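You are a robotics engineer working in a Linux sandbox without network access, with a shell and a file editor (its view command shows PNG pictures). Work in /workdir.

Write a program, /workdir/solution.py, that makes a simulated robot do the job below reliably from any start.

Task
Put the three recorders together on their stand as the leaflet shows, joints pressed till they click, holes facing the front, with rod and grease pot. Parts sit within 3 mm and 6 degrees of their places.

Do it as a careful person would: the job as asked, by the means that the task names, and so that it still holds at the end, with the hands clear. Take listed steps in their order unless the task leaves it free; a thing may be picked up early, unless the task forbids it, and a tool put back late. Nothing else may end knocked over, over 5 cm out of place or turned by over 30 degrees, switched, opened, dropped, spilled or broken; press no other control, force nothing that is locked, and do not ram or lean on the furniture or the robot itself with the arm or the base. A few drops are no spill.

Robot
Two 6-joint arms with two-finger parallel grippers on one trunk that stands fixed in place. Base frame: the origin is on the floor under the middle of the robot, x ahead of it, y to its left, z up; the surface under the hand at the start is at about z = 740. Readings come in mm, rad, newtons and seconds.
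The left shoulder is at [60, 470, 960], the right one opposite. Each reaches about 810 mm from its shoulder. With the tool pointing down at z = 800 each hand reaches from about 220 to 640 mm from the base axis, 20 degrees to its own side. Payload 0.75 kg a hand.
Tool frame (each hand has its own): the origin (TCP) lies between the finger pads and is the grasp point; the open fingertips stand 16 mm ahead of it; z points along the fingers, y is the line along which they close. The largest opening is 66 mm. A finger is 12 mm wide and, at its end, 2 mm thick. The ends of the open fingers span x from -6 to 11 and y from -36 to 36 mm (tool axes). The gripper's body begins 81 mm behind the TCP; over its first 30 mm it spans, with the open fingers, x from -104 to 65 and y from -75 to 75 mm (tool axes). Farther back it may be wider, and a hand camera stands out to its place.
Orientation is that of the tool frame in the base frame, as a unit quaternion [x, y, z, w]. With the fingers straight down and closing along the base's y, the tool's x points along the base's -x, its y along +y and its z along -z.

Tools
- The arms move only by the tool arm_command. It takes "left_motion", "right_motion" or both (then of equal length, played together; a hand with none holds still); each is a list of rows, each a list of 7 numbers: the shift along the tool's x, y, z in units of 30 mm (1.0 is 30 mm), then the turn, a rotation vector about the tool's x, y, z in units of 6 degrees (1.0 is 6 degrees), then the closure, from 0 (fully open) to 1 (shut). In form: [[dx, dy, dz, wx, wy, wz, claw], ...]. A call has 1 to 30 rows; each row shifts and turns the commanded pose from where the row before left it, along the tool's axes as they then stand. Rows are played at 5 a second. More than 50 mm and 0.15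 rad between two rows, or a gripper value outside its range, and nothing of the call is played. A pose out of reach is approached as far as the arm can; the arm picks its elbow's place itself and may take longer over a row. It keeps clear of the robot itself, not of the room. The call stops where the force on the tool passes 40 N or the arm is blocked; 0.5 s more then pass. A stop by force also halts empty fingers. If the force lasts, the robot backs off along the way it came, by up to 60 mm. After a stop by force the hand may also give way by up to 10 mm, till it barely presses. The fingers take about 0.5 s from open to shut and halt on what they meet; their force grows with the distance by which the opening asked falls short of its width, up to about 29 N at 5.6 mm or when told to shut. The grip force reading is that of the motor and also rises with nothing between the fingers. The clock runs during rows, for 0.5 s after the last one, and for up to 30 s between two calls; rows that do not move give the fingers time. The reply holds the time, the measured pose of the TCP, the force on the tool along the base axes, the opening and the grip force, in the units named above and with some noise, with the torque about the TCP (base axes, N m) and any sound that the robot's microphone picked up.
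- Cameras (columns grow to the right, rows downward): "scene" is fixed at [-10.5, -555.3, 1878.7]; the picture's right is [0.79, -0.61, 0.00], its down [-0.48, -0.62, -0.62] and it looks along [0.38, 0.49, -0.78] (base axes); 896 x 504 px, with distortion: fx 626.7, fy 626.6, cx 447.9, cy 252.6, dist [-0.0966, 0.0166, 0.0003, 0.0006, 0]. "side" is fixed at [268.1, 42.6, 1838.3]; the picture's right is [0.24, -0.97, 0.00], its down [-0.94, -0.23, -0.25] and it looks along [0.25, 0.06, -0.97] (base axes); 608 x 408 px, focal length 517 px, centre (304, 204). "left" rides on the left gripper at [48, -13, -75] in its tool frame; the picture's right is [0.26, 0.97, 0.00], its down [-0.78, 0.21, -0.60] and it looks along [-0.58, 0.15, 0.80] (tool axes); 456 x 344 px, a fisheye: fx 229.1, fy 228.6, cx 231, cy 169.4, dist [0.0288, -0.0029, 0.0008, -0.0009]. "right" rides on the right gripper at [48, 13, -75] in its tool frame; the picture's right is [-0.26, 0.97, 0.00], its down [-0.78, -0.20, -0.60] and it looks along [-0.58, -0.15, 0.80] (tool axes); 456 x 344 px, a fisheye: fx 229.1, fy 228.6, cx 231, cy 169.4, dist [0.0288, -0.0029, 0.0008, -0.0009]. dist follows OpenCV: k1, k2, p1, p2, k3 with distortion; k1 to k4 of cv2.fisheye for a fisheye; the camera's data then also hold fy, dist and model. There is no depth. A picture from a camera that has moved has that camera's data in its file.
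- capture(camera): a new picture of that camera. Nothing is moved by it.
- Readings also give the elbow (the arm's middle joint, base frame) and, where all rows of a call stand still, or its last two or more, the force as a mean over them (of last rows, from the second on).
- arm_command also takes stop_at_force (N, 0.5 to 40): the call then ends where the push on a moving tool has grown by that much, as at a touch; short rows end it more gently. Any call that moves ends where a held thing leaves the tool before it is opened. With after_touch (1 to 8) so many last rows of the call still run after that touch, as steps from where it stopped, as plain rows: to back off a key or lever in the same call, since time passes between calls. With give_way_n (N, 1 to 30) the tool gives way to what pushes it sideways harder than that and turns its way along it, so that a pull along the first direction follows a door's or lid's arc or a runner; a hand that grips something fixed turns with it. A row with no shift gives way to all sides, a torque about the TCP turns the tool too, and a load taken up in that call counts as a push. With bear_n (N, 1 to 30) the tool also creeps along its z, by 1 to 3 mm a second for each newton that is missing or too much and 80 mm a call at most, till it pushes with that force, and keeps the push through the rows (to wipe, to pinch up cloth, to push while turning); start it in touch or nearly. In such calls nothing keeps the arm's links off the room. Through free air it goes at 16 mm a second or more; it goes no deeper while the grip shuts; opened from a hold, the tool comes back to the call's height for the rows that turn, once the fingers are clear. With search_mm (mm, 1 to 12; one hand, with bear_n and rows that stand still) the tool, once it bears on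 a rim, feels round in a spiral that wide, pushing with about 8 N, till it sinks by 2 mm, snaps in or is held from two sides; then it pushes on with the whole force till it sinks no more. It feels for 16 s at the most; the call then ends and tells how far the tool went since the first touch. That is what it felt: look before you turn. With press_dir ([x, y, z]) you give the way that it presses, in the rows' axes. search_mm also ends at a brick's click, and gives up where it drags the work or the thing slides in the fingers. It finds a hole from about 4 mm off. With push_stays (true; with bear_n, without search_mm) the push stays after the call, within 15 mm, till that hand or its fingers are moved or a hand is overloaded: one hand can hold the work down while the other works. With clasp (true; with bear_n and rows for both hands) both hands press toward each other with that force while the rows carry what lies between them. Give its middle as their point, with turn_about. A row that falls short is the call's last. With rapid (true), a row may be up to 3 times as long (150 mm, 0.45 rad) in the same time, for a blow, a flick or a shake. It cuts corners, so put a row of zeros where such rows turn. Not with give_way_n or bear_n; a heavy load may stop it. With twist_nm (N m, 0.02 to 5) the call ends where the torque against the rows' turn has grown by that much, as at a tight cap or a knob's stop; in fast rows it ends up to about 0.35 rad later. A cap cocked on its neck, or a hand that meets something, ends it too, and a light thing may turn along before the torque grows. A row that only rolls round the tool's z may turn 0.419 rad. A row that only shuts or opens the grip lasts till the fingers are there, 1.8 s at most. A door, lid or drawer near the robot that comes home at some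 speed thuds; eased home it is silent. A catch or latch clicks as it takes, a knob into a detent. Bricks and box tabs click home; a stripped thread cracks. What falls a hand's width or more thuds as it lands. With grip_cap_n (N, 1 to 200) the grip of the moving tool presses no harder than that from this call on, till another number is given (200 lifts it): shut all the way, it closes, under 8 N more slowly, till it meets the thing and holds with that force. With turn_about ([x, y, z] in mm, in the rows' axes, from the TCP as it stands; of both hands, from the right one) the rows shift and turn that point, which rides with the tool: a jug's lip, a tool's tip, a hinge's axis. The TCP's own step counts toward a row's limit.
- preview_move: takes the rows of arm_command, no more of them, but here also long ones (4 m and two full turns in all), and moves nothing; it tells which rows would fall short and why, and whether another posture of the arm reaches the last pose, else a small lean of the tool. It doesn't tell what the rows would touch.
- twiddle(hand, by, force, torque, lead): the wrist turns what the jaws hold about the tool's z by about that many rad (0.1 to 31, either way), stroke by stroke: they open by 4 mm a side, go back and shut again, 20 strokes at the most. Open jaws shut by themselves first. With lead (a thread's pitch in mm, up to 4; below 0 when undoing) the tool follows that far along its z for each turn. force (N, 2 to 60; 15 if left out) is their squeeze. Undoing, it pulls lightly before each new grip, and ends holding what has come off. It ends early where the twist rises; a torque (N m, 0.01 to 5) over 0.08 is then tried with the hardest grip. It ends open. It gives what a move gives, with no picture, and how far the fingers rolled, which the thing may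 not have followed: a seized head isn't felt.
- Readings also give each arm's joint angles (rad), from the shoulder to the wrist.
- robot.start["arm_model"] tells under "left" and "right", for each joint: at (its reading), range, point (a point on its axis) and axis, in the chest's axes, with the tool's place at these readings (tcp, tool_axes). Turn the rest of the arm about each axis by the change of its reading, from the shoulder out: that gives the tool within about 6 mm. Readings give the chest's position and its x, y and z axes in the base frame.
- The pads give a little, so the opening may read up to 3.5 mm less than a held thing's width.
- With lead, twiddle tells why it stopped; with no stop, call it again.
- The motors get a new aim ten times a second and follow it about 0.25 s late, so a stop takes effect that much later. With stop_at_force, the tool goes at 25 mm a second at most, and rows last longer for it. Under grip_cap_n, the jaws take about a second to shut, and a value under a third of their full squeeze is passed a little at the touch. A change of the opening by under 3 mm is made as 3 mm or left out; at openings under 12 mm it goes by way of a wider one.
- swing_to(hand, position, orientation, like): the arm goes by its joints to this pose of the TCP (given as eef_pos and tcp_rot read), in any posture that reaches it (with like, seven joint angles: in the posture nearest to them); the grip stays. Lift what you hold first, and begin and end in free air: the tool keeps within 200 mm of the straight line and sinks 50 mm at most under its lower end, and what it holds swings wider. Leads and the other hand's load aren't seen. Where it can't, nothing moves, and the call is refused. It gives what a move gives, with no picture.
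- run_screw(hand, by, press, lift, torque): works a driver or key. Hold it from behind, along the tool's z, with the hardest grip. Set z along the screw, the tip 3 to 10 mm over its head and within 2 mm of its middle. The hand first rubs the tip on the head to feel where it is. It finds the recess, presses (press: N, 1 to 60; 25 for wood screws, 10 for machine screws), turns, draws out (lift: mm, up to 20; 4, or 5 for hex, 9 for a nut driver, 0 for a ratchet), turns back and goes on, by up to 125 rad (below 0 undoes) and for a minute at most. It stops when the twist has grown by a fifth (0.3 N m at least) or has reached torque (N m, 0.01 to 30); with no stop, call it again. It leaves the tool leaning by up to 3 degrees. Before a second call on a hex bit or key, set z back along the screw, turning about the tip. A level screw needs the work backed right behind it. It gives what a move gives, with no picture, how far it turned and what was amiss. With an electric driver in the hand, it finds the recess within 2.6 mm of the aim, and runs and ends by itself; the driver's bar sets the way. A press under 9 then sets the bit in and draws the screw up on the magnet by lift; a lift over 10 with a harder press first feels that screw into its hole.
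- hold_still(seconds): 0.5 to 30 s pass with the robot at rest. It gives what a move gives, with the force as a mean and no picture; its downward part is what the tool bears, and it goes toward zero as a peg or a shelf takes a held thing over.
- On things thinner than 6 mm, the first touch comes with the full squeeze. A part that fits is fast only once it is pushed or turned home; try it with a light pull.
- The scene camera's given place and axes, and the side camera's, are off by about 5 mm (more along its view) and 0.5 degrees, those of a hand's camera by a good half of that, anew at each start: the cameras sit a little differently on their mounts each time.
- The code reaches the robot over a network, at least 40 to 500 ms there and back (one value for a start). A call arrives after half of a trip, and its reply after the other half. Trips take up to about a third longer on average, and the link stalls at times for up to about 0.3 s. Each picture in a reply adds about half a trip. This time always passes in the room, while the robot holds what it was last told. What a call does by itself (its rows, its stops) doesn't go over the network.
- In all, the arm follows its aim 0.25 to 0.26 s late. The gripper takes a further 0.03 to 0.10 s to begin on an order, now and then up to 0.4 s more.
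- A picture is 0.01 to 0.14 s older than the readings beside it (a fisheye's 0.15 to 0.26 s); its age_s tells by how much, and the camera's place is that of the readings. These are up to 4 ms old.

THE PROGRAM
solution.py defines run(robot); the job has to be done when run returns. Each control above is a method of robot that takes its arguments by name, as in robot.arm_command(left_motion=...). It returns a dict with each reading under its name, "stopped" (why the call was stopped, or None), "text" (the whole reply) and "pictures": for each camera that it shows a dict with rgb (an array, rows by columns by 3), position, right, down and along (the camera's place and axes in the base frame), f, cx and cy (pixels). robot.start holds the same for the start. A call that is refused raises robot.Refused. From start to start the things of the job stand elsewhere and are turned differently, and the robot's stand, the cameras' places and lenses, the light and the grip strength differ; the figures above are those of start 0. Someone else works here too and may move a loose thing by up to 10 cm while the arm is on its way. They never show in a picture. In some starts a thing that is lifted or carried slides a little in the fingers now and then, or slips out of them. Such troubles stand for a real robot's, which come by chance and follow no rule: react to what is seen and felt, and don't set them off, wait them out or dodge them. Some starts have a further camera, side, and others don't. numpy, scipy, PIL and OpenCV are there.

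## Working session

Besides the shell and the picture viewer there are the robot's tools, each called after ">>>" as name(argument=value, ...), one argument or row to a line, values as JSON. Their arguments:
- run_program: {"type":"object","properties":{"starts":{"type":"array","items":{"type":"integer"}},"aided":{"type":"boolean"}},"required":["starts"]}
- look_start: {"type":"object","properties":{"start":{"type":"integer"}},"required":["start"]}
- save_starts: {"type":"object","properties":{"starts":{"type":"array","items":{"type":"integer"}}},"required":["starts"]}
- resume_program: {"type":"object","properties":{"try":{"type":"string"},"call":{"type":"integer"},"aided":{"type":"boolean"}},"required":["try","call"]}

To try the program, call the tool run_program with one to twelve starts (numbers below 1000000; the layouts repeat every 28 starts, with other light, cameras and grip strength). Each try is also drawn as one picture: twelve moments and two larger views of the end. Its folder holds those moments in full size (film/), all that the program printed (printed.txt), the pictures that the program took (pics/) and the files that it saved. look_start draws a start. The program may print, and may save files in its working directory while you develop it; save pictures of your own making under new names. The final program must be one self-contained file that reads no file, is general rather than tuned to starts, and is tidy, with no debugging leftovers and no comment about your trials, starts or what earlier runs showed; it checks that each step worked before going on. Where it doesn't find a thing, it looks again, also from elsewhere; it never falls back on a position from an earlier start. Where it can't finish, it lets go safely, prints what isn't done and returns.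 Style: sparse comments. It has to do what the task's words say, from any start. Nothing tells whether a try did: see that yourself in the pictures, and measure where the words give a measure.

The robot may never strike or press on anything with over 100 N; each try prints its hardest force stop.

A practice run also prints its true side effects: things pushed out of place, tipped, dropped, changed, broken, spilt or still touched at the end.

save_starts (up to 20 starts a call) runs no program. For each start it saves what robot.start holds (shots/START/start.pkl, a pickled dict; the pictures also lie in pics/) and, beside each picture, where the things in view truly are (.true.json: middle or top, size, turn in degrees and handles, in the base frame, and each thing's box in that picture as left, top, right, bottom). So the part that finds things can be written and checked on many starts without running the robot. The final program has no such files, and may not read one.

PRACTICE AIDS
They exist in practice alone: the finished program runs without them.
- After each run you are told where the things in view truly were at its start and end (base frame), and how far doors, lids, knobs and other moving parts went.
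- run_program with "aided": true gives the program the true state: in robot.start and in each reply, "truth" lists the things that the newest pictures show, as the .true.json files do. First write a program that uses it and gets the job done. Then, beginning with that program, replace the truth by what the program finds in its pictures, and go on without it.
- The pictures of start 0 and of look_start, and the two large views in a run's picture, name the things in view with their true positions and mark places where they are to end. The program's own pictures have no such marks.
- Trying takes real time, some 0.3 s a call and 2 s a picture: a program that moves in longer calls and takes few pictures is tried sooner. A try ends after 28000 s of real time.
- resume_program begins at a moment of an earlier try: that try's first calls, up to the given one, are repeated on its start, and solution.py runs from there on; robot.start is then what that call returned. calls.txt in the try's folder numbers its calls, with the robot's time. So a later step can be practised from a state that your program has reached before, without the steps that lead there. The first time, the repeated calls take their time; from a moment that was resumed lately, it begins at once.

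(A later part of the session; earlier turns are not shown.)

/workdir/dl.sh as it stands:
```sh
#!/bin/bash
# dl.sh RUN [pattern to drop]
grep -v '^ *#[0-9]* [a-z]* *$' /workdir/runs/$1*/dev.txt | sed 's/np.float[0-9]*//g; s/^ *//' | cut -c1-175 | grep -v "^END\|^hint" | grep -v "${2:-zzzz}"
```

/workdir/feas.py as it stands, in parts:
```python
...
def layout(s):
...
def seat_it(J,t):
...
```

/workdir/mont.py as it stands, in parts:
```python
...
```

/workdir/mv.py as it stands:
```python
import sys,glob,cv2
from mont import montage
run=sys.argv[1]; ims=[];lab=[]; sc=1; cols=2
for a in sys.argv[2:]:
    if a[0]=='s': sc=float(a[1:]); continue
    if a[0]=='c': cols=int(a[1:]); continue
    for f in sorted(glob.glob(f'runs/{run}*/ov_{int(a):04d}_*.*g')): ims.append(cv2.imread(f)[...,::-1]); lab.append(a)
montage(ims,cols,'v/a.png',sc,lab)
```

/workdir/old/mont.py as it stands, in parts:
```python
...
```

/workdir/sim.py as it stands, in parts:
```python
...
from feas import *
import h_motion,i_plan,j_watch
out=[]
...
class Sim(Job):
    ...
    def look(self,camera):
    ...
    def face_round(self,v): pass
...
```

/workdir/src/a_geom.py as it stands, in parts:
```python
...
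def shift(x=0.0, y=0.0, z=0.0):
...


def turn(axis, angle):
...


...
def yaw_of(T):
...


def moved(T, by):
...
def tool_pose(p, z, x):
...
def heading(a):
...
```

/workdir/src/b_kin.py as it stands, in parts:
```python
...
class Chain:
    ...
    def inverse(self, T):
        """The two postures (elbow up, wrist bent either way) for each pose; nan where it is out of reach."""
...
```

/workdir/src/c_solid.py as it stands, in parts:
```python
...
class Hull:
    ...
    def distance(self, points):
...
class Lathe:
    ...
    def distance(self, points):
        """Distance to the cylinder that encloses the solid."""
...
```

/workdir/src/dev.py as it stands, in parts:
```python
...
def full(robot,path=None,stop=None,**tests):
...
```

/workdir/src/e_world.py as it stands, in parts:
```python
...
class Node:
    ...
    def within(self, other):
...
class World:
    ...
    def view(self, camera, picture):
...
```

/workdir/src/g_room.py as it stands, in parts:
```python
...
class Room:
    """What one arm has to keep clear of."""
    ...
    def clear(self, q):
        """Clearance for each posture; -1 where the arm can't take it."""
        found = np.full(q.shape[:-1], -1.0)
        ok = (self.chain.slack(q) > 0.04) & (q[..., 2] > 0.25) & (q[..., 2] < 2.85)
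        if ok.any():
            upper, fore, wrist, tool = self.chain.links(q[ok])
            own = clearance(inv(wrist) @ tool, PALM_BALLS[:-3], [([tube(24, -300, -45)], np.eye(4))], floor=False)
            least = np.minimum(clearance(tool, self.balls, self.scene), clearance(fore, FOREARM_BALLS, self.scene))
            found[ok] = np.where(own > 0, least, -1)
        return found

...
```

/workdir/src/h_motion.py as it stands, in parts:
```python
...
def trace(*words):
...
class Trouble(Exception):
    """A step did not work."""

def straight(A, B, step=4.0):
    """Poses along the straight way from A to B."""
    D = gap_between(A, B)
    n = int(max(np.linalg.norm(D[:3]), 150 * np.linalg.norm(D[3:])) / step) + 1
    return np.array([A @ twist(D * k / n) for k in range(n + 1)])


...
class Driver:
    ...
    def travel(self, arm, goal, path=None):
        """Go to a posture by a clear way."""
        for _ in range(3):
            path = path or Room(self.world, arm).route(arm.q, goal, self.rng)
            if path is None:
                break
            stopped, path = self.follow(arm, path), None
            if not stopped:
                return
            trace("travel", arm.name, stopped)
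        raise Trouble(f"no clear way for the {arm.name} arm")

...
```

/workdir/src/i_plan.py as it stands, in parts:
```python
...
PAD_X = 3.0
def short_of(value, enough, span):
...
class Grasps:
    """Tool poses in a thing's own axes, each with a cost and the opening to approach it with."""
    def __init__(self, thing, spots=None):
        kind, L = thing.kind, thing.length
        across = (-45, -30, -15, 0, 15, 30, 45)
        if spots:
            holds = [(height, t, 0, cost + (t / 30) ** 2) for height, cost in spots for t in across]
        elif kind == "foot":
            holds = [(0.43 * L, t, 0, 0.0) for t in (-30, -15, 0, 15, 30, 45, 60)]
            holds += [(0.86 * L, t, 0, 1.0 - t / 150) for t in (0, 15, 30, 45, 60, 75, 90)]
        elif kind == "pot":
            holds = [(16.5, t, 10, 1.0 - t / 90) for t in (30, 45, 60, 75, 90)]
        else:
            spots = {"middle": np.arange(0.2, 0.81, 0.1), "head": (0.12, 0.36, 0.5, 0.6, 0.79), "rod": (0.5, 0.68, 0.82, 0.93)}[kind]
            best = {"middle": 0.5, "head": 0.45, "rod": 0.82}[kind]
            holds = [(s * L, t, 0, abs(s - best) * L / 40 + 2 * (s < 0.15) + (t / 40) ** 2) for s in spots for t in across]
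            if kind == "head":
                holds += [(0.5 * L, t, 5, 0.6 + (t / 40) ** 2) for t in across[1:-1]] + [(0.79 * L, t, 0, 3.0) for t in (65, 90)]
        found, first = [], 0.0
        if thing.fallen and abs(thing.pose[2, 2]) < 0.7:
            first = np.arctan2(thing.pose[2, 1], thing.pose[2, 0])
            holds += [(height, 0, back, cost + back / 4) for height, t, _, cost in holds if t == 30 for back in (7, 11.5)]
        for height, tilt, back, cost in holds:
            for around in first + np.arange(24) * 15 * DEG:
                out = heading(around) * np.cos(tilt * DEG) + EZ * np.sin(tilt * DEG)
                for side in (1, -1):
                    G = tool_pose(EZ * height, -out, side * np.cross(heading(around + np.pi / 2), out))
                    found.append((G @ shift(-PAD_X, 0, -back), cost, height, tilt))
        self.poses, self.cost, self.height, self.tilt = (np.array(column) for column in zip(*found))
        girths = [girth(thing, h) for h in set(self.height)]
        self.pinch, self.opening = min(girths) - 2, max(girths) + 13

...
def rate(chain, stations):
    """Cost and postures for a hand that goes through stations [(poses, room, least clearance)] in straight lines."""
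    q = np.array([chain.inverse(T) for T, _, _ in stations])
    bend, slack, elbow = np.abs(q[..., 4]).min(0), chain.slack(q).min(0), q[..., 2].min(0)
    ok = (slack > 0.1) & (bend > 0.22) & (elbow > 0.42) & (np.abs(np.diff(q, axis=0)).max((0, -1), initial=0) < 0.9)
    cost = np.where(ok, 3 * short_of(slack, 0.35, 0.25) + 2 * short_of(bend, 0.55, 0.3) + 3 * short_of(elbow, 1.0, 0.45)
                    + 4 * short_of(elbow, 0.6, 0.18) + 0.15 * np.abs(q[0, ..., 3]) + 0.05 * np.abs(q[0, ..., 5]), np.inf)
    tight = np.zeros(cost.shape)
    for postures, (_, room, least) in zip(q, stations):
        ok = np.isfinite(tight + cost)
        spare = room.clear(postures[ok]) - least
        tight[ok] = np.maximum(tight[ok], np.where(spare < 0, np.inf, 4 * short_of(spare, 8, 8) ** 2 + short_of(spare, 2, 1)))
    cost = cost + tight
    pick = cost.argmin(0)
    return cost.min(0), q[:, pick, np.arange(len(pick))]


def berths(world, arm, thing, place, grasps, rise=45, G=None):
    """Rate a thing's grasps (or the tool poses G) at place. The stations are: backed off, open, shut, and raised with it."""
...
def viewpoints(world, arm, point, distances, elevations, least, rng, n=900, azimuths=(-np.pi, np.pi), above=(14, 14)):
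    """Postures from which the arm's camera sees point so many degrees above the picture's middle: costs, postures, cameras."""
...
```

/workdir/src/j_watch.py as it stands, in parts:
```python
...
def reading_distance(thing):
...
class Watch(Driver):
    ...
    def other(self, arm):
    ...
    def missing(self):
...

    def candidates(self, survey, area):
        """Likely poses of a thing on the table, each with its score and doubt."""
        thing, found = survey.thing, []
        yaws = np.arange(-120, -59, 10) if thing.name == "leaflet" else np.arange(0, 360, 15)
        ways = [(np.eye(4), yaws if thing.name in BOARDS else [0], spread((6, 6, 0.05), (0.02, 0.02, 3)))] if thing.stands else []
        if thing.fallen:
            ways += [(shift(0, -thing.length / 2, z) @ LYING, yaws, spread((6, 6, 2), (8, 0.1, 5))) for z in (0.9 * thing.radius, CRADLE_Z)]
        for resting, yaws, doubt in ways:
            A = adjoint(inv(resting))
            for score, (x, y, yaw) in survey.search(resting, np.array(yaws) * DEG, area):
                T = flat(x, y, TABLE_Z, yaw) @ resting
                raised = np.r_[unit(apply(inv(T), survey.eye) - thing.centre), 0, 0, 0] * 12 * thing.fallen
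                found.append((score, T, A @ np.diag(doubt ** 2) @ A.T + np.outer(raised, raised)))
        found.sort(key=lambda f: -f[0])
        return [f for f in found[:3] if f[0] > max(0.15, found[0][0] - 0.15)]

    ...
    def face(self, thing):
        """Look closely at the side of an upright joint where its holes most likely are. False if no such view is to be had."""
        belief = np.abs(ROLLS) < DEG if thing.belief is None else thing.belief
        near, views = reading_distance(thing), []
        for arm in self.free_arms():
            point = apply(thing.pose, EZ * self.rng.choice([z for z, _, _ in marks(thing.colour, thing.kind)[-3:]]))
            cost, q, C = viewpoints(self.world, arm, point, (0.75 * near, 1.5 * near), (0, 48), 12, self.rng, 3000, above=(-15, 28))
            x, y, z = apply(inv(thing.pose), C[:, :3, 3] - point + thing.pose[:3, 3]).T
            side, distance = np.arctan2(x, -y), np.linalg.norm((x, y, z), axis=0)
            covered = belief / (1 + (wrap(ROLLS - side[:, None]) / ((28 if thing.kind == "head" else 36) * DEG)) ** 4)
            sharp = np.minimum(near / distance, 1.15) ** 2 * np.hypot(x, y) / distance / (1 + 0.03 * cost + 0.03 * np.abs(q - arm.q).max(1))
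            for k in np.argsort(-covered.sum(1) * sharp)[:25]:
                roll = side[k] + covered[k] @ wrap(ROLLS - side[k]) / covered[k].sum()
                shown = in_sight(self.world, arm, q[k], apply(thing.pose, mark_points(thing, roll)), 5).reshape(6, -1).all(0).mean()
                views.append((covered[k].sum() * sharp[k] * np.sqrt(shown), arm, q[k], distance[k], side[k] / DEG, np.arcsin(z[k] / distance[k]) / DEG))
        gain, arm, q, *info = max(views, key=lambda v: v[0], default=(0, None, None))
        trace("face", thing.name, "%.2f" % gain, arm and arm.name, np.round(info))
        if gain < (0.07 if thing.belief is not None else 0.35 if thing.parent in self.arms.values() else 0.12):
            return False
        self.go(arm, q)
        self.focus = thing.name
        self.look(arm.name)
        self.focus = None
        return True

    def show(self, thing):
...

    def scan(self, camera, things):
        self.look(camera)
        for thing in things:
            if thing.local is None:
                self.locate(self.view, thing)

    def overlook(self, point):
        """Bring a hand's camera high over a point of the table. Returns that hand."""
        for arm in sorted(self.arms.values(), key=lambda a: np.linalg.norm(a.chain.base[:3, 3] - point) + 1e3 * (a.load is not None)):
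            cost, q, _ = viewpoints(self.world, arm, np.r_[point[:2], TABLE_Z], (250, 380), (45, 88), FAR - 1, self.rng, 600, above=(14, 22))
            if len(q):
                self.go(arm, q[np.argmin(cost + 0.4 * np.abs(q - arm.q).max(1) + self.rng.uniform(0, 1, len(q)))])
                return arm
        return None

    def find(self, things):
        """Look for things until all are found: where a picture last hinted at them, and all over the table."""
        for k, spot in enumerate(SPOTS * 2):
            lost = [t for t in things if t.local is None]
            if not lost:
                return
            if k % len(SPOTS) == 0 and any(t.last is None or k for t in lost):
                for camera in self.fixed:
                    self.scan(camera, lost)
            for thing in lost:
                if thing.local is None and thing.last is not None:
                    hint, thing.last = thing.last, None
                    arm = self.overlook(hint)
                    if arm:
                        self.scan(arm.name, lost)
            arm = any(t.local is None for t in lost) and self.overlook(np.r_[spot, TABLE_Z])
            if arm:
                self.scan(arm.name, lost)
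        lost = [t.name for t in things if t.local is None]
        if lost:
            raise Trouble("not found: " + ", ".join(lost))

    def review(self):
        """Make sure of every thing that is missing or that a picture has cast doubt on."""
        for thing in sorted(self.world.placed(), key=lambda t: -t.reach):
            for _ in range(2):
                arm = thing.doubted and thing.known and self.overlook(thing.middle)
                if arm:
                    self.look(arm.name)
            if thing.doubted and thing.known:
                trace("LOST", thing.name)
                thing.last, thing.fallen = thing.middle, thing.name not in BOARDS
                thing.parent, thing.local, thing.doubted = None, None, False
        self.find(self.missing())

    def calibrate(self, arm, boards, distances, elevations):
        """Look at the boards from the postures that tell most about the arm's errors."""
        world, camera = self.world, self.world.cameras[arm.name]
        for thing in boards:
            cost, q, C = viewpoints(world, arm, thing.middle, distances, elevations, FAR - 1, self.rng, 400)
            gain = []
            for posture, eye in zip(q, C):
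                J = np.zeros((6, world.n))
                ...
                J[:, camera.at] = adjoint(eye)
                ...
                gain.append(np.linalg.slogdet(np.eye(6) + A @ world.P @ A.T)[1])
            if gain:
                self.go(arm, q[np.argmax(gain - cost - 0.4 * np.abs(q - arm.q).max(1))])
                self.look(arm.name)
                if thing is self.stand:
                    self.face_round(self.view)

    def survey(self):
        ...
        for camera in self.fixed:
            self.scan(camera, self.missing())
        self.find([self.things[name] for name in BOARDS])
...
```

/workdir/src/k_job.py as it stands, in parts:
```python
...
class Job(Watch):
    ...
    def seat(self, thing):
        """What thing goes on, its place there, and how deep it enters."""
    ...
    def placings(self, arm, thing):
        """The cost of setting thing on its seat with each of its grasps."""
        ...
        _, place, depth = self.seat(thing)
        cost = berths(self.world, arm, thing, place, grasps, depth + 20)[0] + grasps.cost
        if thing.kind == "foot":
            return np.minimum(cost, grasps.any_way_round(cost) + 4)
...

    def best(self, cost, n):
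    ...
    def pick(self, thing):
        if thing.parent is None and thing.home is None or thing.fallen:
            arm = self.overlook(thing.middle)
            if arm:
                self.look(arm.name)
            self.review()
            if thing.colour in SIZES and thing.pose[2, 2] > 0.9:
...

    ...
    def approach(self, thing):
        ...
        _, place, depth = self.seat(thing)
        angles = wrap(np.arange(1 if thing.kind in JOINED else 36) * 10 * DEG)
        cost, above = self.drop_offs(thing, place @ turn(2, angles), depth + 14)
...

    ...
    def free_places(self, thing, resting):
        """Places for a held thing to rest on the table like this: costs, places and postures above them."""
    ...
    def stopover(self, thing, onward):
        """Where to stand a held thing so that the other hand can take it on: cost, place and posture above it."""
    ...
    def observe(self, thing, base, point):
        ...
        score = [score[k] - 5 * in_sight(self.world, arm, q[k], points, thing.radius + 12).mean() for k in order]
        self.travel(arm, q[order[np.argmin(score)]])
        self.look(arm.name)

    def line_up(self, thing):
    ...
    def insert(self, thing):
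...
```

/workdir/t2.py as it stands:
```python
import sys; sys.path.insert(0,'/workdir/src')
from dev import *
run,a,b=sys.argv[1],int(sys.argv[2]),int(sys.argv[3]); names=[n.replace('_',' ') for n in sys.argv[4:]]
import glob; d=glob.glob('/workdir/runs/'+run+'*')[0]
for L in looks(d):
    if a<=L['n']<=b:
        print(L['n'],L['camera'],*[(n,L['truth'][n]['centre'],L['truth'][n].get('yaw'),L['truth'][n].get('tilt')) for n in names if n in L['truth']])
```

View /workdir/v/a.png

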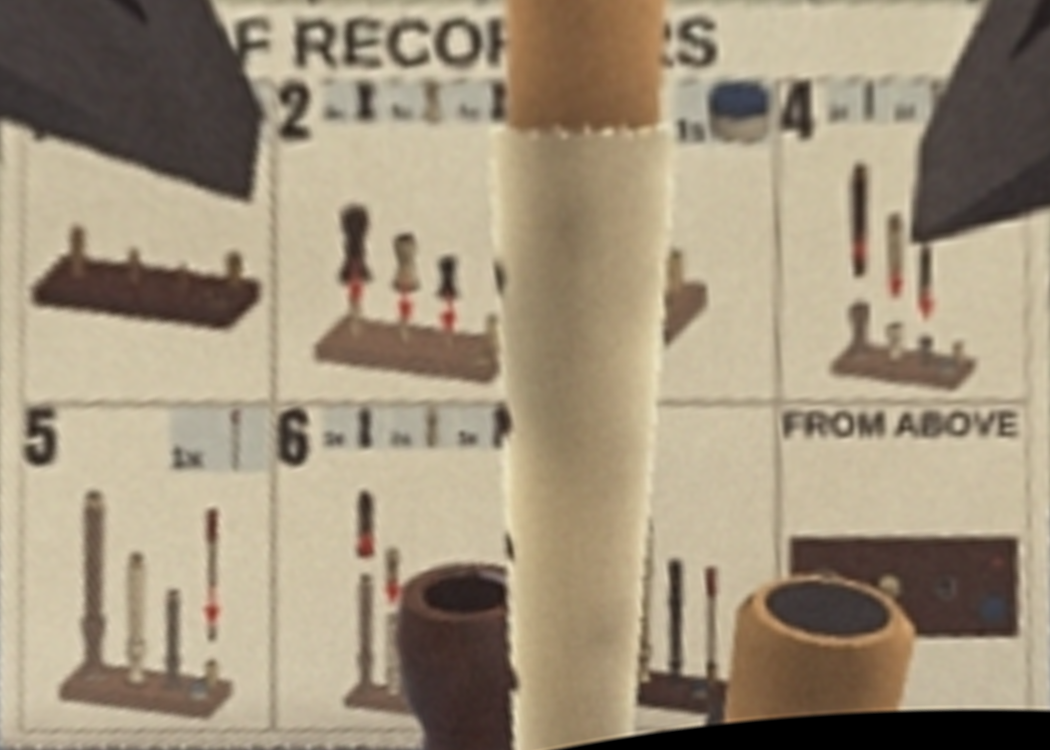

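```bash
cd /workdir; cat > ed.py <<'E'
def sub(f,a,b,n=1):
    p='/workdir/src/'+f+'.py'; s=open(p).read(); assert s.count(a)>=1,(f,a); assert n==0 or s.count(a)==n,(f,a,s.count(a)); open(p,'w').write(s.replace(a,b))
E
python3 - <<'E'
from ed import sub
sub('i_plan','''holds = [(16.5, t, 10, 1.0 - t / 90) for t in (30, 45, 60, 75, 90)]''','''holds = [(17.5, t, 10, 1.0 - t / 90) for t in (30, 38, 45, 52, 60, 68, 75, 82, 90)]''')
sub('i_plan','''np.where(spare < 0, np.inf, 4 * short_of(spare, 8, 8) ** 2 + short_of(spare, 2, 1))''','''np.where(spare < -2.5, np.inf, 4 * short_of(spare, 8, 8) ** 2 + short_of(spare, 2, 0.7))''')
sub('g_room','''            found[ok] = np.where(own > 0, least, -1)''','''            found[ok] = np.where(own > 0, least, -FAR)''')
sub('g_room','''        """Clearance for each posture; -1 where the arm can't take it."""
        found = np.full(q.shape[:-1], -1.0)''','''        """Clearance for each posture; -FAR where the arm can't take it."""
        found = np.full(q.shape[:-1], -FAR)''')
K='k_job'
sub(K,'''        cost = berths(self.world, arm, thing, place, grasps, depth + 20)[0] + grasps.cost
''','''        angles = (0, 5 * DEG, 10 * DEG) if thing.kind == "pot" else (0,)
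        cost = np.min([berths(self.world, arm, thing, place @ turn(2, a), grasps, depth + 20)[0] for a in angles], 0) + grasps.cost
''')
sub(K,'else 36) * 10 * DEG','else 72) * 5 * DEG')
sub('h_motion','''def straight(''','''class NoWay(Trouble):
    """No clear way was found."""


def straight(''')
sub('h_motion','''raise Trouble(f"no clear way''','''raise NoWay(f"no clear way''')
W='j_watch'
sub(W,'''    def candidates(''','''    def peek(self, views):
        """Look from the first of these (arm, posture) that there is a way to. Returns its arm."""
        for arm, q in views[:3]:
            try:
                self.go(arm, q)
            except NoWay:
                continue
            self.look(arm.name)
            return arm
        return None

    def candidates(''')
sub(W,'''                views.append((covered[k].sum() * sharp[k] * np.sqrt(shown), arm, q[k], distance[k], side[k] / DEG, np.arcsin(z[k] / distance[k]) / DEG))
        gain, arm, q, *info = max(views, key=lambda v: v[0], default=(0, None, None))
        trace("face", thing.name, "%.2f" % gain, arm and arm.name, np.round(info))
        if gain < (0.07 if thing.belief is not None else 0.35 if thing.parent in self.arms.values() else 0.12):
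            return False
        self.go(arm, q)
        self.focus = thing.name
        self.look(arm.name)
        self.focus = None
        return True
''','''                views.append((covered[k].sum() * sharp[k] * np.sqrt(shown), arm, q[k]))
        views.sort(key=lambda view: -view[0])
        trace("face", thing.name, *[("%.2f" % v[0], v[1].name) for v in views[:1]])
        least = 0.07 if thing.belief is not None else 0.35 if thing.parent in self.arms.values() else 0.12
        self.focus = thing.name
        arm = self.peek([(arm, q) for gain, arm, q in views if gain > least])
        self.focus = None
        return arm is not None
''')
sub(W,'''        """Bring a hand's camera high over a point of the table. Returns that hand."""
        for arm in sorted(self.arms.values(), key=lambda a: np.linalg.norm(a.chain.base[:3, 3] - point) + 1e3 * (a.load is not None)):
            cost, q, _ = viewpoints(self.world, arm, np.r_[point[:2], TABLE_Z], (250, 380), (45, 88), FAR - 1, self.rng, 600, above=(14, 22))
            if len(q):
                self.go(arm, q[np.argmin(cost + 0.4 * np.abs(q - arm.q).max(1) + self.rng.uniform(0, 1, len(q)))])
                return arm
        return None
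''','''        """Look down on a point of the table with a hand's camera. Returns whether that could be done."""
        for arm in sorted(self.arms.values(), key=lambda a: np.linalg.norm(a.chain.base[:3, 3] - point) + 1e3 * (a.load is not None)):
            cost, q, _ = viewpoints(self.world, arm, np.r_[point[:2], TABLE_Z], (250, 380), (45, 88), 28, self.rng, 600, above=(14, 22))
            if self.peek([(arm, q[k]) for k in np.argsort(cost + 0.4 * np.abs(q - arm.q).max(1) + self.rng.uniform(0, 1, len(q)))]):
                return True
        return False
''')
sub(W,'''    def scan(self, camera, things):
        self.look(camera)
        for thing in things:''','''    def scan(self, things):
        for thing in things:''')
sub(W,'''                for camera in self.fixed:
                    self.scan(camera, lost)
''','''                for camera in self.fixed:
                    self.look(camera)
                    self.scan(lost)
''')
sub(W,'''                    arm = self.overlook(hint)
                    if arm:
                        self.scan(arm.name, lost)
            arm = any(t.local is None for t in lost) and self.overlook(np.r_[spot, TABLE_Z])
            if arm:
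                self.scan(arm.name, lost)
''','''                    if self.overlook(hint):
                        self.scan(lost)
            if any(t.local is None for t in lost) and self.overlook(np.r_[spot, TABLE_Z]):
                self.scan(lost)
''')
sub(W,'''                arm = thing.doubted and thing.known and self.overlook(thing.middle)
                if arm:
                    self.look(arm.name)
''','''                if thing.doubted and thing.known:
                    self.overlook(thing.middle)
''')
sub(W,'''distances, elevations, FAR - 1, self.rng, 400)''','''distances, elevations, 28, self.rng, 400)''')
sub(W,'''            if gain:
                self.go(arm, q[np.argmax(gain - cost - 0.4 * np.abs(q - arm.q).max(1))])
                self.look(arm.name)
                if thing is self.stand:
                    self.face_round(self.view)
''','''            if self.peek([(arm, q[k]) for k in np.argsort(cost - gain + 0.4 * np.abs(q - arm.q).max(1))]) and thing is self.stand:
                self.face_round(self.view)
''')
sub(W,'''            self.scan(camera, self.missing())''','''            self.look(camera)
            self.scan(self.missing())''')
sub(K,'''            arm = self.overlook(thing.middle)
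            if arm:
                self.look(arm.name)
''','''            self.overlook(thing.middle)
''')
sub(K,'''        self.travel(arm, q[order[np.argmin(score)]])
        self.look(arm.name)
''','''        self.peek([(arm, q[k]) for k in order[np.argsort(score)]])
''')
E
export OMP_NUM_THREADS=1 OPENBLAS_NUM_THREADS=1; (python3 sim.py 17 4 1 2 3 5 6 2>&1 | tail -15 &  python3 sim.py 12 7 8 9 10 11 13 2>&1 | tail -15; wait)
```

```text
12 yaw  -33 212 12 shows 0 looks 105 cpu 41 ['gave up on the pot', 'Not in place: pot, black middle, cream middle, brown middle, rod, black head, cream head, brown head']
7 yaw  -95 21212221111 0 shows 0 looks 113 cpu 61 []
8 yaw  163 21212221113 0 shows 3 looks 129 cpu 54 []
9 yaw  -91 11112221111 0 shows 1 looks 105 cpu 45 []
10 yaw -106 21112221111 0 shows 0 looks 109 cpu 46 []
11 yaw  -78 11212221111 0 shows 0 looks 108 cpu 58 []
13 yaw  163 11112221111 0 shows 4 looks 111 cpu 54 []
17 yaw   30 21112212322 0 shows 2 looks 133 cpu 54 []
4 yaw   14 21213222333 0 shows 4 looks 161 cpu 57 []
1 yaw  -29 21111111111 0 shows 1 looks 98 cpu 49 []
2 yaw -119 11212221111 0 shows 2 looks 112 cpu 48 []
3 yaw -116 11213221111 0 shows 0 looks 113 cpu 39 []
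5 yaw -165 11112221113 0 shows 4 looks 121 cpu 56 []
6 yaw  -98 11213221111 0 shows 0 looks 116 cpu 64 []
```

```bash
cd /workdir; sed -i 's/(45, 88), 28, self.rng/(45, 88), 32, self.rng/; s/elevations, 28, self.rng/elevations, 32, self.rng/' src/j_watch.py; export OMP_NUM_THREADS=1 OPENBLAS_NUM_THREADS=1; awk '/== brown foot/{f=1} /== pot/{f=0} f' v/sim_12.txt | grep -v "^creep\|^doubt" | head -12; cat > t.py <<'E'
from feas import *
k_job.trace=lambda *a:None
J,T=layout(int(sys.argv[1]))
for n in ORDER:
    t=J.things[n]
    if n=='pot': break
    seat_it(J,t)
G=Grasps(t); place=J.seat(t)[1]; a=J.arms['left']
rows=[]
for tilt in (20,30,38,45,52,56,60,64,68,75):
    P=[]
    for around in np.arange(144)*2.5*DEG:
        out=heading(around)*np.cos(tilt*DEG)+EZ*np.sin(tilt*DEG)
        for side in (1,-1): P.append(tool_pose(EZ*17.5,-out,side*np.cross(heading(around+np.pi/2),out))@shift(-PAD_X,0,-10))
    X=place@np.array(P); cl=[]
    for Tt,gap in ((X@shift(z=-45),66),(X,G.opening),(X,G.pinch),(moved(X,EZ*26),G.pinch)):
        q=a.chain.inverse(Tt); r=Room(J.world,a,gap,skip=[t],alone=True); cl.append((r.clear(q).max(0),np.nan_to_num(q[0,:,2])))
    c=np.array([x[0] for x in cl]); el=np.array([x[1] for x in cl]).min(0)
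    sc=np.minimum(c.min(0),(el-0.3)*10)
    for k in np.argsort(-sc)[:3]:
        if sc[k]>-4: print(tilt,'az',k//2*2.5,'side',k%2,c[:,k].round(1),'elbow %.2f'%el[k])
E
python3 t.py 12
```

```text
== brown foot
ways l 9.0 l 7.4 r inf r inf
took pot left h 18 tilt 68 off 0.0 gap 26.8 of 29.8
relay pot direct inf over inf
regrasp pot direct inf over inf
ways l 9.1 l 7.4 r inf r inf
took pot left h 18 tilt 68 off 0.0 gap 26.8 of 29.8
relay pot direct inf over inf
regrasp pot direct inf over inf
ways l 9.0 l 7.3 r inf r inf
took pot left h 18 tilt 68 off 0.0 gap 26.8 of 29.8
relay pot direct inf over inf
20 az 222.5 side 0 [ 8.1  0.1  2.2 10. ] elbow 1.02
20 az 220.0 side 0 [ 6.  -2.   2.2  8.3] elbow 1.07
30 az 227.5 side 0 [10.2  1.   1.8 13.3] elbow 0.86
30 az 225.0 side 0 [ 8.2 -0.8  1.8 11.6] elbow 0.93
30 az 225.0 side 1 [ 7.5 -2.  -2.  12. ] elbow 0.94
38 az 227.5 side 1 [ 7.6 -0.2  3.7 13.5] elbow 0.82
38 az 227.5 side 0 [ 8.3 -0.7  1.7 12.8] elbow 0.80
38 az 225.0 side 1 [ 5.8 -1.8  3.7 11.7] elbow 0.88
45 az 227.5 side 0 [ 6.4  0.4  1.8 12.5] elbow 0.71
45 az 225.0 side 0 [ 4.5  0.2  1.8 10.9] elbow 0.77
45 az 220.0 side 0 [1.  0.1 1.8 7.9] elbow 0.88
52 az 225.0 side 0 [ 3.6  2.5  1.9 11.4] elbow 0.63
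52 az 222.5 side 0 [ 2.4  1.4  1.9 10.1] elbow 0.69
52 az 152.5 side 1 [ 9.5  1.3  1.3 11.8] elbow 0.96
56 az 152.5 side 1 [10.6  2.9  3.5 15.4] elbow 0.87
56 az 222.5 side 1 [ 3.1  1.6  3.5 10.5] elbow 0.63
56 az 150.0 side 1 [ 9.9  1.1  3.1 14.5] elbow 0.84
60 az 152.5 side 1 [11.8  2.3  3.5 18.5] elbow 0.76
60 az 150.0 side 1 [11.3  0.7  3.5 17.4] elbow 0.72
60 az 155.0 side 1 [12.4  0.3  0.3 16.7] elbow 0.78
64 az 155.0 side 1 [13.5  3.3  3.3 21.6] elbow 0.63
64 az 155.0 side 0 [12.8  2.8  2.5 21.9] elbow 0.55
64 az 162.5 side 0 [15.6  2.4  2.4 21.8] elbow 0.63
68 az 170.0 side 1 [16.1  3.4  3.4 12.9] elbow 0.55
68 az 167.5 side 1 [17.   4.2  3.7 14. ] elbow 0.54
68 az 172.5 side 1 [15.8  2.9  2.3 12.5] elbow 0.57
```

```bash
cd /workdir; python3 - <<'E'
from ed import sub
K='k_job'
sub(K,'''            ways.append((cost.min() + (7 if relay else 30), arm, cost.argmin(), q))
''','''            ways.append((cost.min() + (6 + min(each.min() for each in placing.values()) if relay else 40), arm, cost.argmin(), q))
''')
sub(K,'''        onward = self.placings(self.other(giver), thing)
        if thing.stands:
            cost, place, above = self.stopover(thing, onward)
''','''        if thing.stands:
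            cost, place, above = self.stopover(thing)
''')
sub(K,'''np.zeros(1), onward)
        trace("regrasp"''','''np.zeros(1), self.placings(self.other(giver), thing))
        trace("regrasp"''')
sub(K,'''    def stopover(self, thing, onward):
        """Where to stand a held thing so that the other hand can take it on: cost, place and posture above it."""
        taker, grasps = self.other(thing.parent), self.grasps[thing]
        cost, places, above = self.free_places(thing, np.eye(4))
        reach = np.linalg.norm(places[:, :3, 3] - taker.chain.base[:3, 3], axis=1)
        ways = [(cost[k] + (berths(self.world, taker, thing, places[k], grasps)[0] + onward).min(), k)
                for k in self.best(cost + np.maximum(reach - 620, 0) / 15, 12)]
''','''    def stopover(self, thing):
        """Where to stand a held thing so that a hand can take it on by a better grasp: cost, place and posture above it."""
        (cost, places, above), ways = self.free_places(thing, np.eye(4)), []
        for taker in self.arms.values():
            onward = self.placings(taker, thing)
            reach = np.linalg.norm(places[:, :3, 3] - taker.chain.base[:3, 3], axis=1)
            for k in self.best(cost + np.maximum(reach - 620, 0) / 15, 10) if np.isfinite(onward.min()) else ():
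                ways.append((cost[k] + (berths(self.world, taker, thing, places[k], self.grasps[thing])[0] + onward).min(), k))
''')
E
export OMP_NUM_THREADS=1 OPENBLAS_NUM_THREADS=1; (python3 sim.py 12 14 15 16 18 19 20 12:1 2>&1 | tail -15 &  python3 sim.py 21 22 23 24 25 26 27 17:1 2>&1 | tail -15; wait)
```

```text
21 yaw   30 21112222532 0 shows 2 looks 148 cpu 52 []
22 yaw  -89 21212221111 0 shows 0 looks 113 cpu 42 []
23 yaw  -90 11212221111 0 shows 0 looks 109 cpu 47 []
24 yaw -120 11212221111 0 shows 2 looks 113 cpu 55 []
25 yaw  -91 21212221111 0 shows 1 looks 115 cpu 44 []
26 yaw  -91 11213221111 0 shows 0 looks 114 cpu 52 []
27 yaw  -85 11213221111 0 shows 0 looks 115 cpu 45 []
17 yaw   31 11114212222 0 shows 3 looks 135 cpu 45 []
12 yaw  -33 21213222111 0 shows 0 looks 124 cpu 38 []
14 yaw   20 22112212332 0 shows 1 looks 140 cpu 46 []
15 yaw  -92 21212221111 0 shows 0 looks 114 cpu 54 []
16 yaw  143 11112221112 0 shows 3 looks 115 cpu 49 []
18 yaw  -71 11211221111 0 shows 0 looks 104 cpu 56 []
19 yaw -150 21212221111 0 shows 3 looks 119 cpu 49 []
20 yaw  -72 21212221111 0 shows 0 looks 114 cpu 56 []
12 yaw  -32 21213222111 0 shows 1 looks 126 cpu 37 []
```

```bash
cd /workdir; awk '/== rod/{f=1} /== black head/{f=0} f' v/sim_21.txt | grep -v "^creep\|^doubt"; awk '/== pot/{f=1} /== black middle/{f=0} f' v/sim_26.txt | grep -v "^creep\|^doubt"; cat > solution.py <<'E'
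import sys; sys.path.insert(0,'/workdir/src')
from dev import *
def run(robot):
    full(robot)
E
```

```text
== rod
face black middle ('0.04', 'right')
face black foot ('0.00', 'left')
askew black [0. 0.] False [np.float64(8.2), np.float64(8.5)]
swivel black middle by 30.0 cost 5.0
took black middle left h 61 tilt 0 off 0.0 gap 14.3 of 17.3
turned 30.0
face black middle ('0.06', 'right')
face black foot ('0.00', 'left')
askew black [30. 30.] False [np.float64(8.6), np.float64(8.9)]
swivel black middle by -30.0 cost 5.1
took black middle left h 61 tilt 15 off 0.0 gap 14.3 of 17.3
turned -30.0
face black middle ('0.35', 'right')
askew black [0. 0.] True [np.float64(0.0), np.float64(0.0)]
ways l inf l 43.6 l inf r inf r inf r inf
took black head left h 11 tilt 15 off 0.0 gap 21.0 of 24.0
regrasp black head direct inf over inf
took black head right h 73 tilt 15 off 0.0 gap 19.8 of 22.8
regrasp black head direct inf over 1.0
took black head left h 33 tilt -15 off 0.0 gap 16.4 of 19.4
face black head ('0.39', 'right')
entered 7.2 of 13.2 [ 0. -0.] [0.1, 0.9, -0.6]
== pot
face black foot ('1.06', 'left')
askew black [0.] True [np.float64(0.0)]
ways l inf l inf l inf r 14.8 r 41.2 r 7.2
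took black middle right h 49 tilt -15 off 0.0 gap 14.0 of 17.0
regrasp black middle direct inf over 1.4
took black middle left h 86 tilt 15 off 0.0 gap 15.0 of 18.0
regrasp black middle direct inf over 1.6
took black middle right h 49 tilt 0 off 0.0 gap 14.0 of 17.0
face black middle ('0.48', 'left')
entered 4.7 of 10.7 [0. 0.] [0.4, -0.1, 0.6]
```

```bash
cd /workdir; python3 - <<'E'
from ed import sub
W='j_watch'
sub(W,'''        near, views = reading_distance(thing), []
''','''        near, views = reading_distance(thing), []
        sides = yaw_of(thing.pose) - np.pi / 2 + np.array((-1, 1)) * (0.9 if thing.belief is None else np.pi)
''')
sub(W,'''(0.75 * near, 1.5 * near), (0, 48), 12, self.rng, 3000, above=(-15, 28))''','''(0.75 * near, 1.55 * near), (0, 50), 12, self.rng, 3000, sides, (-15, 28))''')
sub('k_job','''                found = max(map(self.roll_doubt, parts)) < 4 * DEG
''','''                found = all(part.belief is None for part in parts)
''')
sub('j_watch','''trace("face", thing.name, *''','''trace("face", thing.name, "held" if thing.parent in self.arms.values() else "stand" if thing.within(self.stand) else "table", *''')
E
export OMP_NUM_THREADS=1 OPENBLAS_NUM_THREADS=1; (python3 sim.py 21 14 17 4  2>&1 | tail -15 &  python3 sim.py 8 16 5 12 2>&1 | tail -15; wait); for s in 21 14 17 4 8 16 5 12; do echo $s $(grep "face.*stand" v/sim_$s.txt | sed "s/face //; s/ stand//; s/[(',)]//g; s/eft//; s/ight//; s/lack //; s/ream //; s/rown /r/; s/oot\|iddle\|ead//; s/$/ |/"); done
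```

```text
8 yaw  163 21212221112 0 shows 3 looks 124 cpu 49 []
16 yaw  143 11112221112 0 shows 3 looks 115 cpu 41 []
5 yaw -165 11112221113 0 shows 4 looks 121 cpu 44 []
12 yaw  -33 21213222111 0 shows 1 looks 126 cpu 32 []
21 yaw   30 21112222332 0 shows 2 looks 142 cpu 45 []
14 yaw   20 22112212332 0 shows 2 looks 142 cpu 51 []
17 yaw   30 21112212322 0 shows 2 looks 132 cpu 39 []
4 yaw   14 21213222333 0 shows 3 looks 159 cpu 37 []
21 bf 0.37 l | cf 0.72 r | brf 1.18 r | bm 0.29 r | cm 0.64 r | brm 1.19 r | bm 0.32 r | bh 0.43 r | cm 0.62 r | ch 0.76 r | brm 1.18 r | brh 1.01 r |
14 cf 1.14 l | cf 1.08 r | bf 0.55 r | cf 0.92 r | brf 1.18 r | bm 0.58 r | cm 0.99 r | brm 1.25 r | bm 0.54 r | bh 0.96 r | cm 1.05 r | ch 1.18 r | brm 1.23 r | brh 1.05 r |
17 bf 0.64 r | cf 0.97 r | brf 1.18 r | bm 0.55 r | cm 0.89 r | brm 1.23 r | bm 0.54 r | bh 0.95 r | cm 0.99 r | ch 1.04 r | brm 1.27 r | brh 1.11 r |
4 bf 0.48 l | cf 0.77 l | brf 1.13 l | bm 0.28 l | cm 0.61 l | brm 1.08 r | bm 0.25 l | bh 0.36 l | cm 0.51 r | ch 0.60 l | brm 1.11 r | brh 0.78 r |
8 bf 1.16 l | bf 1.26 l | bf 1.17 l | cf 0.96 l | brf 1.09 l | bm 1.16 l | cm 1.00 l | brm 1.11 l | bm 1.06 l | bh 1.11 l | cm 1.12 l | ch 1.04 l | brm 1.03 l | brh 0.87 l |
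16 bf 1.17 l | cf 1.12 l | brf 1.15 l | bm 1.16 l | cm 1.07 l | brm 1.16 l | bm 1.00 l | bh 1.23 l | cm 1.19 l | ch 1.18 l | brm 1.15 l | brh 1.01 l |
5 bf 1.02 l | cf 1.03 l | brf 1.03 l | bm 1.02 l | cm 1.08 l | brm 1.24 l | bm 1.10 l | bh 1.21 l | cm 1.13 l | ch 1.16 l | brm 1.19 l | brh 1.08 l |
12 bf 0.62 l | cf 0.92 l | brf 1.21 l | bm 0.66 l | cm 1.03 l | brm 1.30 l | bm 0.59 l | bh 0.92 l | cm 0.96 l | ch 1.14 l | brm 1.27 l | brh 1.06 l |
```

>>> run_program(
  starts=[4,21,12],
  aided=true,
)

```text
start 4: the program ran to its end; ended at 2577 s after 1414 calls; force stops 0; side effects: none; picture: runs/021_start4/film.png
truly, at the start (base frame, mm): recorder stand middle [538.0, 221.0, 783.0], turned 14.0 degrees; brown foot joint middle [434.0, -240.0, 792.0], turned -77.0 degrees; cream foot joint middle [402.0, 479.0, 776.0], turned -149.0 degrees; black foot joint middle [601.0, -223.0, 767.0], turned 65.0 degrees; cleaning rod middle [490.0, -99.0, 772.0], turned -120.0 degrees; cork grease pot middle [531.0, 670.0, 750.0], turned -34.0 degrees; brown middle joint middle [546.0, -4.0, 772.0], turned -120.0 degrees; brown head joint middle [569.0, 516.0, 772.0], turned -71.0 degrees; cream middle joint middle [517.0, -52.0, 772.0], turned -120.0 degrees; cream head joint middle [613.0, 388.0, 772.0], turned -71.0 degrees; black middle joint middle [573.0, 44.0, 772.0], turned -120.0 degrees; black head joint middle [592.0, 450.0, 772.0], turned -71.0 degrees; short felted rest middle [591.0, 452.0, 755.0], turned -71.0 degrees; black key middle [471.0, -952.0, 754.0], turned -90.0 degrees; recorder leaflet middle [811.0, 247.0, 873.0], turned -91.0 degrees; long felted rest middle [536.0, -26.0, 756.0], turned -120.0 degrees
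truly, at the end (base frame, mm): recorder stand middle [537.0, 223.0, 783.0], turned 14.0 degrees; brown foot joint middle [452.0, 202.0, 816.0], turned 13.0 degrees; cream foot joint middle [521.0, 219.0, 800.0], turned 14.0 degrees; black foot joint middle [581.0, 234.0, 791.0], turned 12.0 degrees; cleaning rod middle [628.0, 277.0, 877.0], turned 56.0 degrees; cork grease pot middle [638.0, 224.0, 774.0], turned -26.0 degrees; brown middle joint middle [452.0, 202.0, 966.0], turned 13.0 degrees; brown head joint middle [452.0, 200.0, 1149.0], turned 14.0 degrees; cream middle joint middle [521.0, 219.0, 904.0], turned 14.0 degrees; cream head joint middle [522.0, 219.0, 1029.0], turned 15.0 degrees; black middle joint middle [581.0, 234.0, 869.0], turned 13.0 degrees; black head joint middle [581.0, 234.0, 963.0], turned 14.0 degrees
All three recorders, the rod and the pot are in place.

start 21: the program ran to its end; ended at 2122 s after 1056 calls; force stops 0; side effects: none; picture: runs/021_start21/film.png
truly, at the start (base frame, mm): recorder stand middle [501.0, 156.0, 783.0], turned 30.0 degrees; brown foot joint middle [361.0, -323.0, 792.0], turned 110.0 degrees; cream foot joint middle [426.0, 578.0, 776.0], turned -106.0 degrees; black foot joint middle [598.0, -223.0, 767.0], turned -55.0 degrees; cleaning rod middle [426.0, -211.0, 772.0], turned -96.0 degrees; cork grease pot middle [505.0, 529.0, 750.0], turned -80.0 degrees; brown middle joint middle [438.0, -102.0, 772.0], turned -96.0 degrees; brown head joint middle [439.0, 458.0, 772.0], turned -94.0 degrees; cream middle joint middle [432.0, -157.0, 772.0], turned -96.0 degrees; cream head joint middle [429.0, 323.0, 772.0], turned -94.0 degrees; black middle joint middle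 [443.0, -47.0, 772.0], turned -96.0 degrees; black head joint middle [434.0, 388.0, 772.0], turned -94.0 degrees; long felted rest middle [438.0, -126.0, 756.0], turned -96.0 degrees; short felted rest middle [434.0, 390.0, 755.0], turned -94.0 degrees
truly, at the end (base frame, mm): recorder stand middle [499.0, 159.0, 783.0], turned 29.0 degrees; brown foot joint middle [422.0, 117.0, 816.0], turned 29.0 degrees; cream foot joint middle [485.0, 151.0, 800.0], turned 26.0 degrees; black foot joint middle [540.0, 181.0, 791.0], turned 18.0 degrees; cleaning rod middle [573.0, 230.0, 876.0], turned 10.0 degrees; cork grease pot middle [597.0, 186.0, 774.0], turned 92.0 degrees; brown middle joint middle [422.0, 117.0, 966.0], turned 29.0 degrees; brown head joint middle [422.0, 117.0, 1148.0], turned 30.0 degrees; cream middle joint middle [485.0, 151.0, 904.0], turned 28.0 degrees; cream head joint middle [485.0, 151.0, 1029.0], turned 28.0 degrees; black middle joint middle [540.0, 181.0, 869.0], turned 27.0 degrees; black head joint middle [540.0, 181.0, 964.0], turned 28.0 degrees; long felted rest middle [438.0, -125.0, 756.0], turned -96.0 degrees; short felted rest middle [434.0, 391.0, 755.0], turned -95.0 degrees
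the rod is not where it was
swing_to was refused: it found no way there; nothing moved
All three recorders, the rod and the pot are in place.

start 12: the program ran to its end; ended at 1457 s after 756 calls; force stops 0; side effects: none; picture: runs/021_start12/film.png
truly, at the start (base frame, mm): recorder stand middle [558.0, 179.0, 783.0], turned -33.0 degrees; brown foot joint middle [428.0, -304.0, 792.0], turned -83.0 degrees; cream foot joint middle [352.0, 540.0, 776.0], turned -103.0 degrees; black foot joint middle [508.0, -310.0, 767.0], turned -76.0 degrees; cleaning rod middle [585.0, -161.0, 772.0], turned -93.0 degrees; cork grease pot middle [647.0, 431.0, 750.0], turned -20.0 degrees; brown middle joint middle [591.0, -52.0, 772.0], turned -93.0 degrees; brown head joint middle [499.0, 485.0, 772.0], turned -85.0 degrees; cream middle joint middle [588.0, -107.0, 772.0], turned -93.0 degrees; cream head joint middle [511.0, 350.0, 772.0], turned -85.0 degrees; black middle joint middle [594.0, 3.0, 772.0], turned -93.0 degrees; black head joint middle [505.0, 415.0, 772.0], turned -85.0 degrees
truly, at the end (base frame, mm): recorder stand middle [558.0, 179.0, 783.0], turned -33.0 degrees; brown foot joint middle [484.0, 226.0, 816.0], turned -33.0 degrees; cream foot joint middle [544.0, 187.0, 800.0], turned -34.0 degrees; black foot joint middle [597.0, 154.0, 791.0], turned -34.0 degrees; cleaning rod middle [658.0, 150.0, 876.0], turned 20.0 degrees; cork grease pot middle [627.0, 106.0, 774.0], turned -37.0 degrees; brown middle joint middle [484.0, 226.0, 966.0], turned -33.0 degrees; brown head joint middle [484.0, 226.0, 1148.0], turned -32.0 degrees; cream middle joint middle [544.0, 187.0, 904.0], turned -33.0 degrees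; cream head joint middle [545.0, 187.0, 1029.0], turned -33.0 degrees; black middle joint middle [597.0, 154.0, 869.0], turned -35.0 degrees; black head joint middle [597.0, 154.0, 964.0], turned -30.0 degrees
All three recorders, the rod and the pot are in place.
```

```bash
cd /workdir; ./dl.sh 021_start21 "^creep\|^doubt\|^locate\|^#\|^recheck" | awk '/checkpoint survey/{f=1} /checkpoint black foot/{print; f=0} /checkpoint pot/{f=1} /checkpoint black middle/{print; f=0} f' | head -90; python3 t2.py 021_start21 0 1100 black_foot | awk '{k=$7; if (k!=p) print; p=k}'
```

```text
== checkpoint survey call 38 clock 101.1 cpu 10 [stand [-3.7  0.3 -0. ] tilt 0.0/0 yaw 30.2/30.0]
face black foot table ('0.25', 'right')
marks black foot px 139/249 at -54 like 0.58 odds 0.08
face black foot table ('0.33', 'right')
marks black foot px 139/208 at -58 like 0.75 odds 0.69
face black foot table ('0.80', 'right')
marks black foot px 280/281 at -56 like 0.67 odds 0.99
ways l inf l inf r inf r 7.4
took black foot right h 23 tilt 45 off 0.9 gap 15.9 of 16.1
relay black foot direct inf over 15.5
ways l 2.4 l 7.6 r inf r 8.3
took black foot left h 47 tilt 60 off 0.8 gap 20.3 of 22.4
face black foot held
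entered 26.9 of 31.0 [-0.11 -1.28] [-4.5, 3.1, 1.9]
lowered -0.8 [-1.2, 1.9, 5.5]
== checkpoint black foot call 121 clock 266.6 cpu 21 [stand [-4.4  0.  -0. ] tilt 0.1/0 yaw 30.0/30.0] [black foot [ 0.4 -0.1  0.2] tilt 0.2/0 yaw 30.3/22.0]
== checkpoint pot call 249 clock 495.8 cpu 39 [stand [-4.9  0.1 -0.1] tilt 0.1/0 yaw 29.9/30.0] [pot [0.2 0.  0.2] tilt 0.1/0 yaw 174.7/95.0]
face black foot stand ('0.37', 'left')
marks black foot px 87/89 at -6 like 0.22 odds 0.43
face black foot stand ('0.44', 'left')
marks black foot px 92/100 at -8 like 0.33 odds 0.42
face black foot stand ('0.36', 'left')
MISS black foot 1
marks black foot px 102/102 at -6 like 0.17 odds 0.43
askew black [0.36] True [(10.3)]
ways l inf l 45.9 l inf r inf r 41.5 r 7.2
took black middle right h 49 tilt -15 off 1.0 gap 13.8 of 17.0
regrasp black middle direct inf over 1.4
took black middle left h 86 tilt 0 off 0.8 gap 14.6 of 18.0
face black middle held ('0.31', 'right')
show black middle 0.66 [ -5. -11.]
marks black middle px 678/681 at 2 like 0.55 odds 0.99
face black middle held ('0.67', 'right')
marks black middle px 832/832 at 2 like 0.63 odds 1.00
entered 10.4 of 10.7 [ 0.31 -1.91] [-1.2, 0.8, 2.2]
heard snap
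pressed 5 ['snap'] 13.21 0.5
== checkpoint black middle call 343 clock 690.1 cpu 51 [stand [-3.6 -0.6 -0.1] tilt 0.1/0 yaw 29.8/29.0] [black foot [ 0.4  0.7 -0.5] tilt 0.3/0 yaw 30.1/22.0] [black middle [
3 scene ('black foot', [598.0, -223.0, 767.0], -55.0, 0)
61 right ('black foot', [599.0, -223.0, 813.0], -56.0, 1)
64 right ('black foot', [462.0, 29.0, 809.0], -117.0, 4)
72 right ('black foot', [464.0, 32.0, 767.0], -118.0, 0)
84 left ('black foot', [464.0, 32.0, 809.0], -118.0, 1)
87 left ('black foot', [542.0, 179.0, 836.0], 22.0, 8)
90 right ('black foot', [542.0, 183.0, 830.0], 22.0, 7)
94 right ('black foot', [542.0, 183.0, 829.0], 22.0, 7)
98 right ('black foot', [543.0, 181.0, 837.0], 22.0, 5)
104 right ('black foot', [539.0, 181.0, 833.0], 22.0, 4)
121 left ('black foot', [542.0, 181.0, 791.0], 22.0, 0)
```

```bash
cd /workdir; ./dl.sh 021_start21 "^creep\|^doubt\|^locate\|^recheck" | awk '/checkpoint survey/{f=1} /checkpoint black foot/{print; f=0} f' | grep "^#\|^took"; python3 mv.py 021_start21 72 84 87 121 s0.75 c2
```

```text
#40 right stand:38/0.0
#47 right stand:39/0.0 leaflet:151/0.2
took black foot right h 23 tilt 45 off 0.9 gap 15.9 of 16.1
#61 right stand:28/0.0 black foot:80/0.8 [black foot [-1.2 -2.5  0.6] tilt 1.4/1 yaw -55.6/-56.0]
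#64 right black foot:79/0.9 [black foot [-0.2 -1.3  1.4] tilt 1.7/4 yaw -110.1/-117.0]
#76 left long rest:93/0.0
#79 left long rest:95/0.0
took black foot left h 47 tilt 60 off 0.8 gap 20.3 of 22.4
#84 left black foot:48/0.7 [black foot [-0.2  1.6  1. ] tilt 3.7/1 yaw -110.0/-118.0]
#87 left black foot:45/0.6 [black foot [-1.6 -0.7  1.2] tilt 1.7/8 yaw 30.0/22.0]
#90 right leaflet:48/0.3 black foot:25/0.8 [black foot [-1.  -0.9  0.1] tilt 0.2/7 yaw 30.1/22.0]
#94 right black foot:36/0.8 black head:22/0.3 [black foot [-0.6 -0.2 -1. ] tilt 1.5/7 yaw 30.2/22.0]
#98 right black foot:27/1.0 [black foot [-0.2 -0.  -0.8] tilt 0.9/5 yaw 30.1/22.0]
#104 right black foot:26/0.8 [black foot [ 0.2  0.4 -1.1] tilt 0.2/4 yaw 29.9/22.0]
#121 left long rest:28/0.0
```

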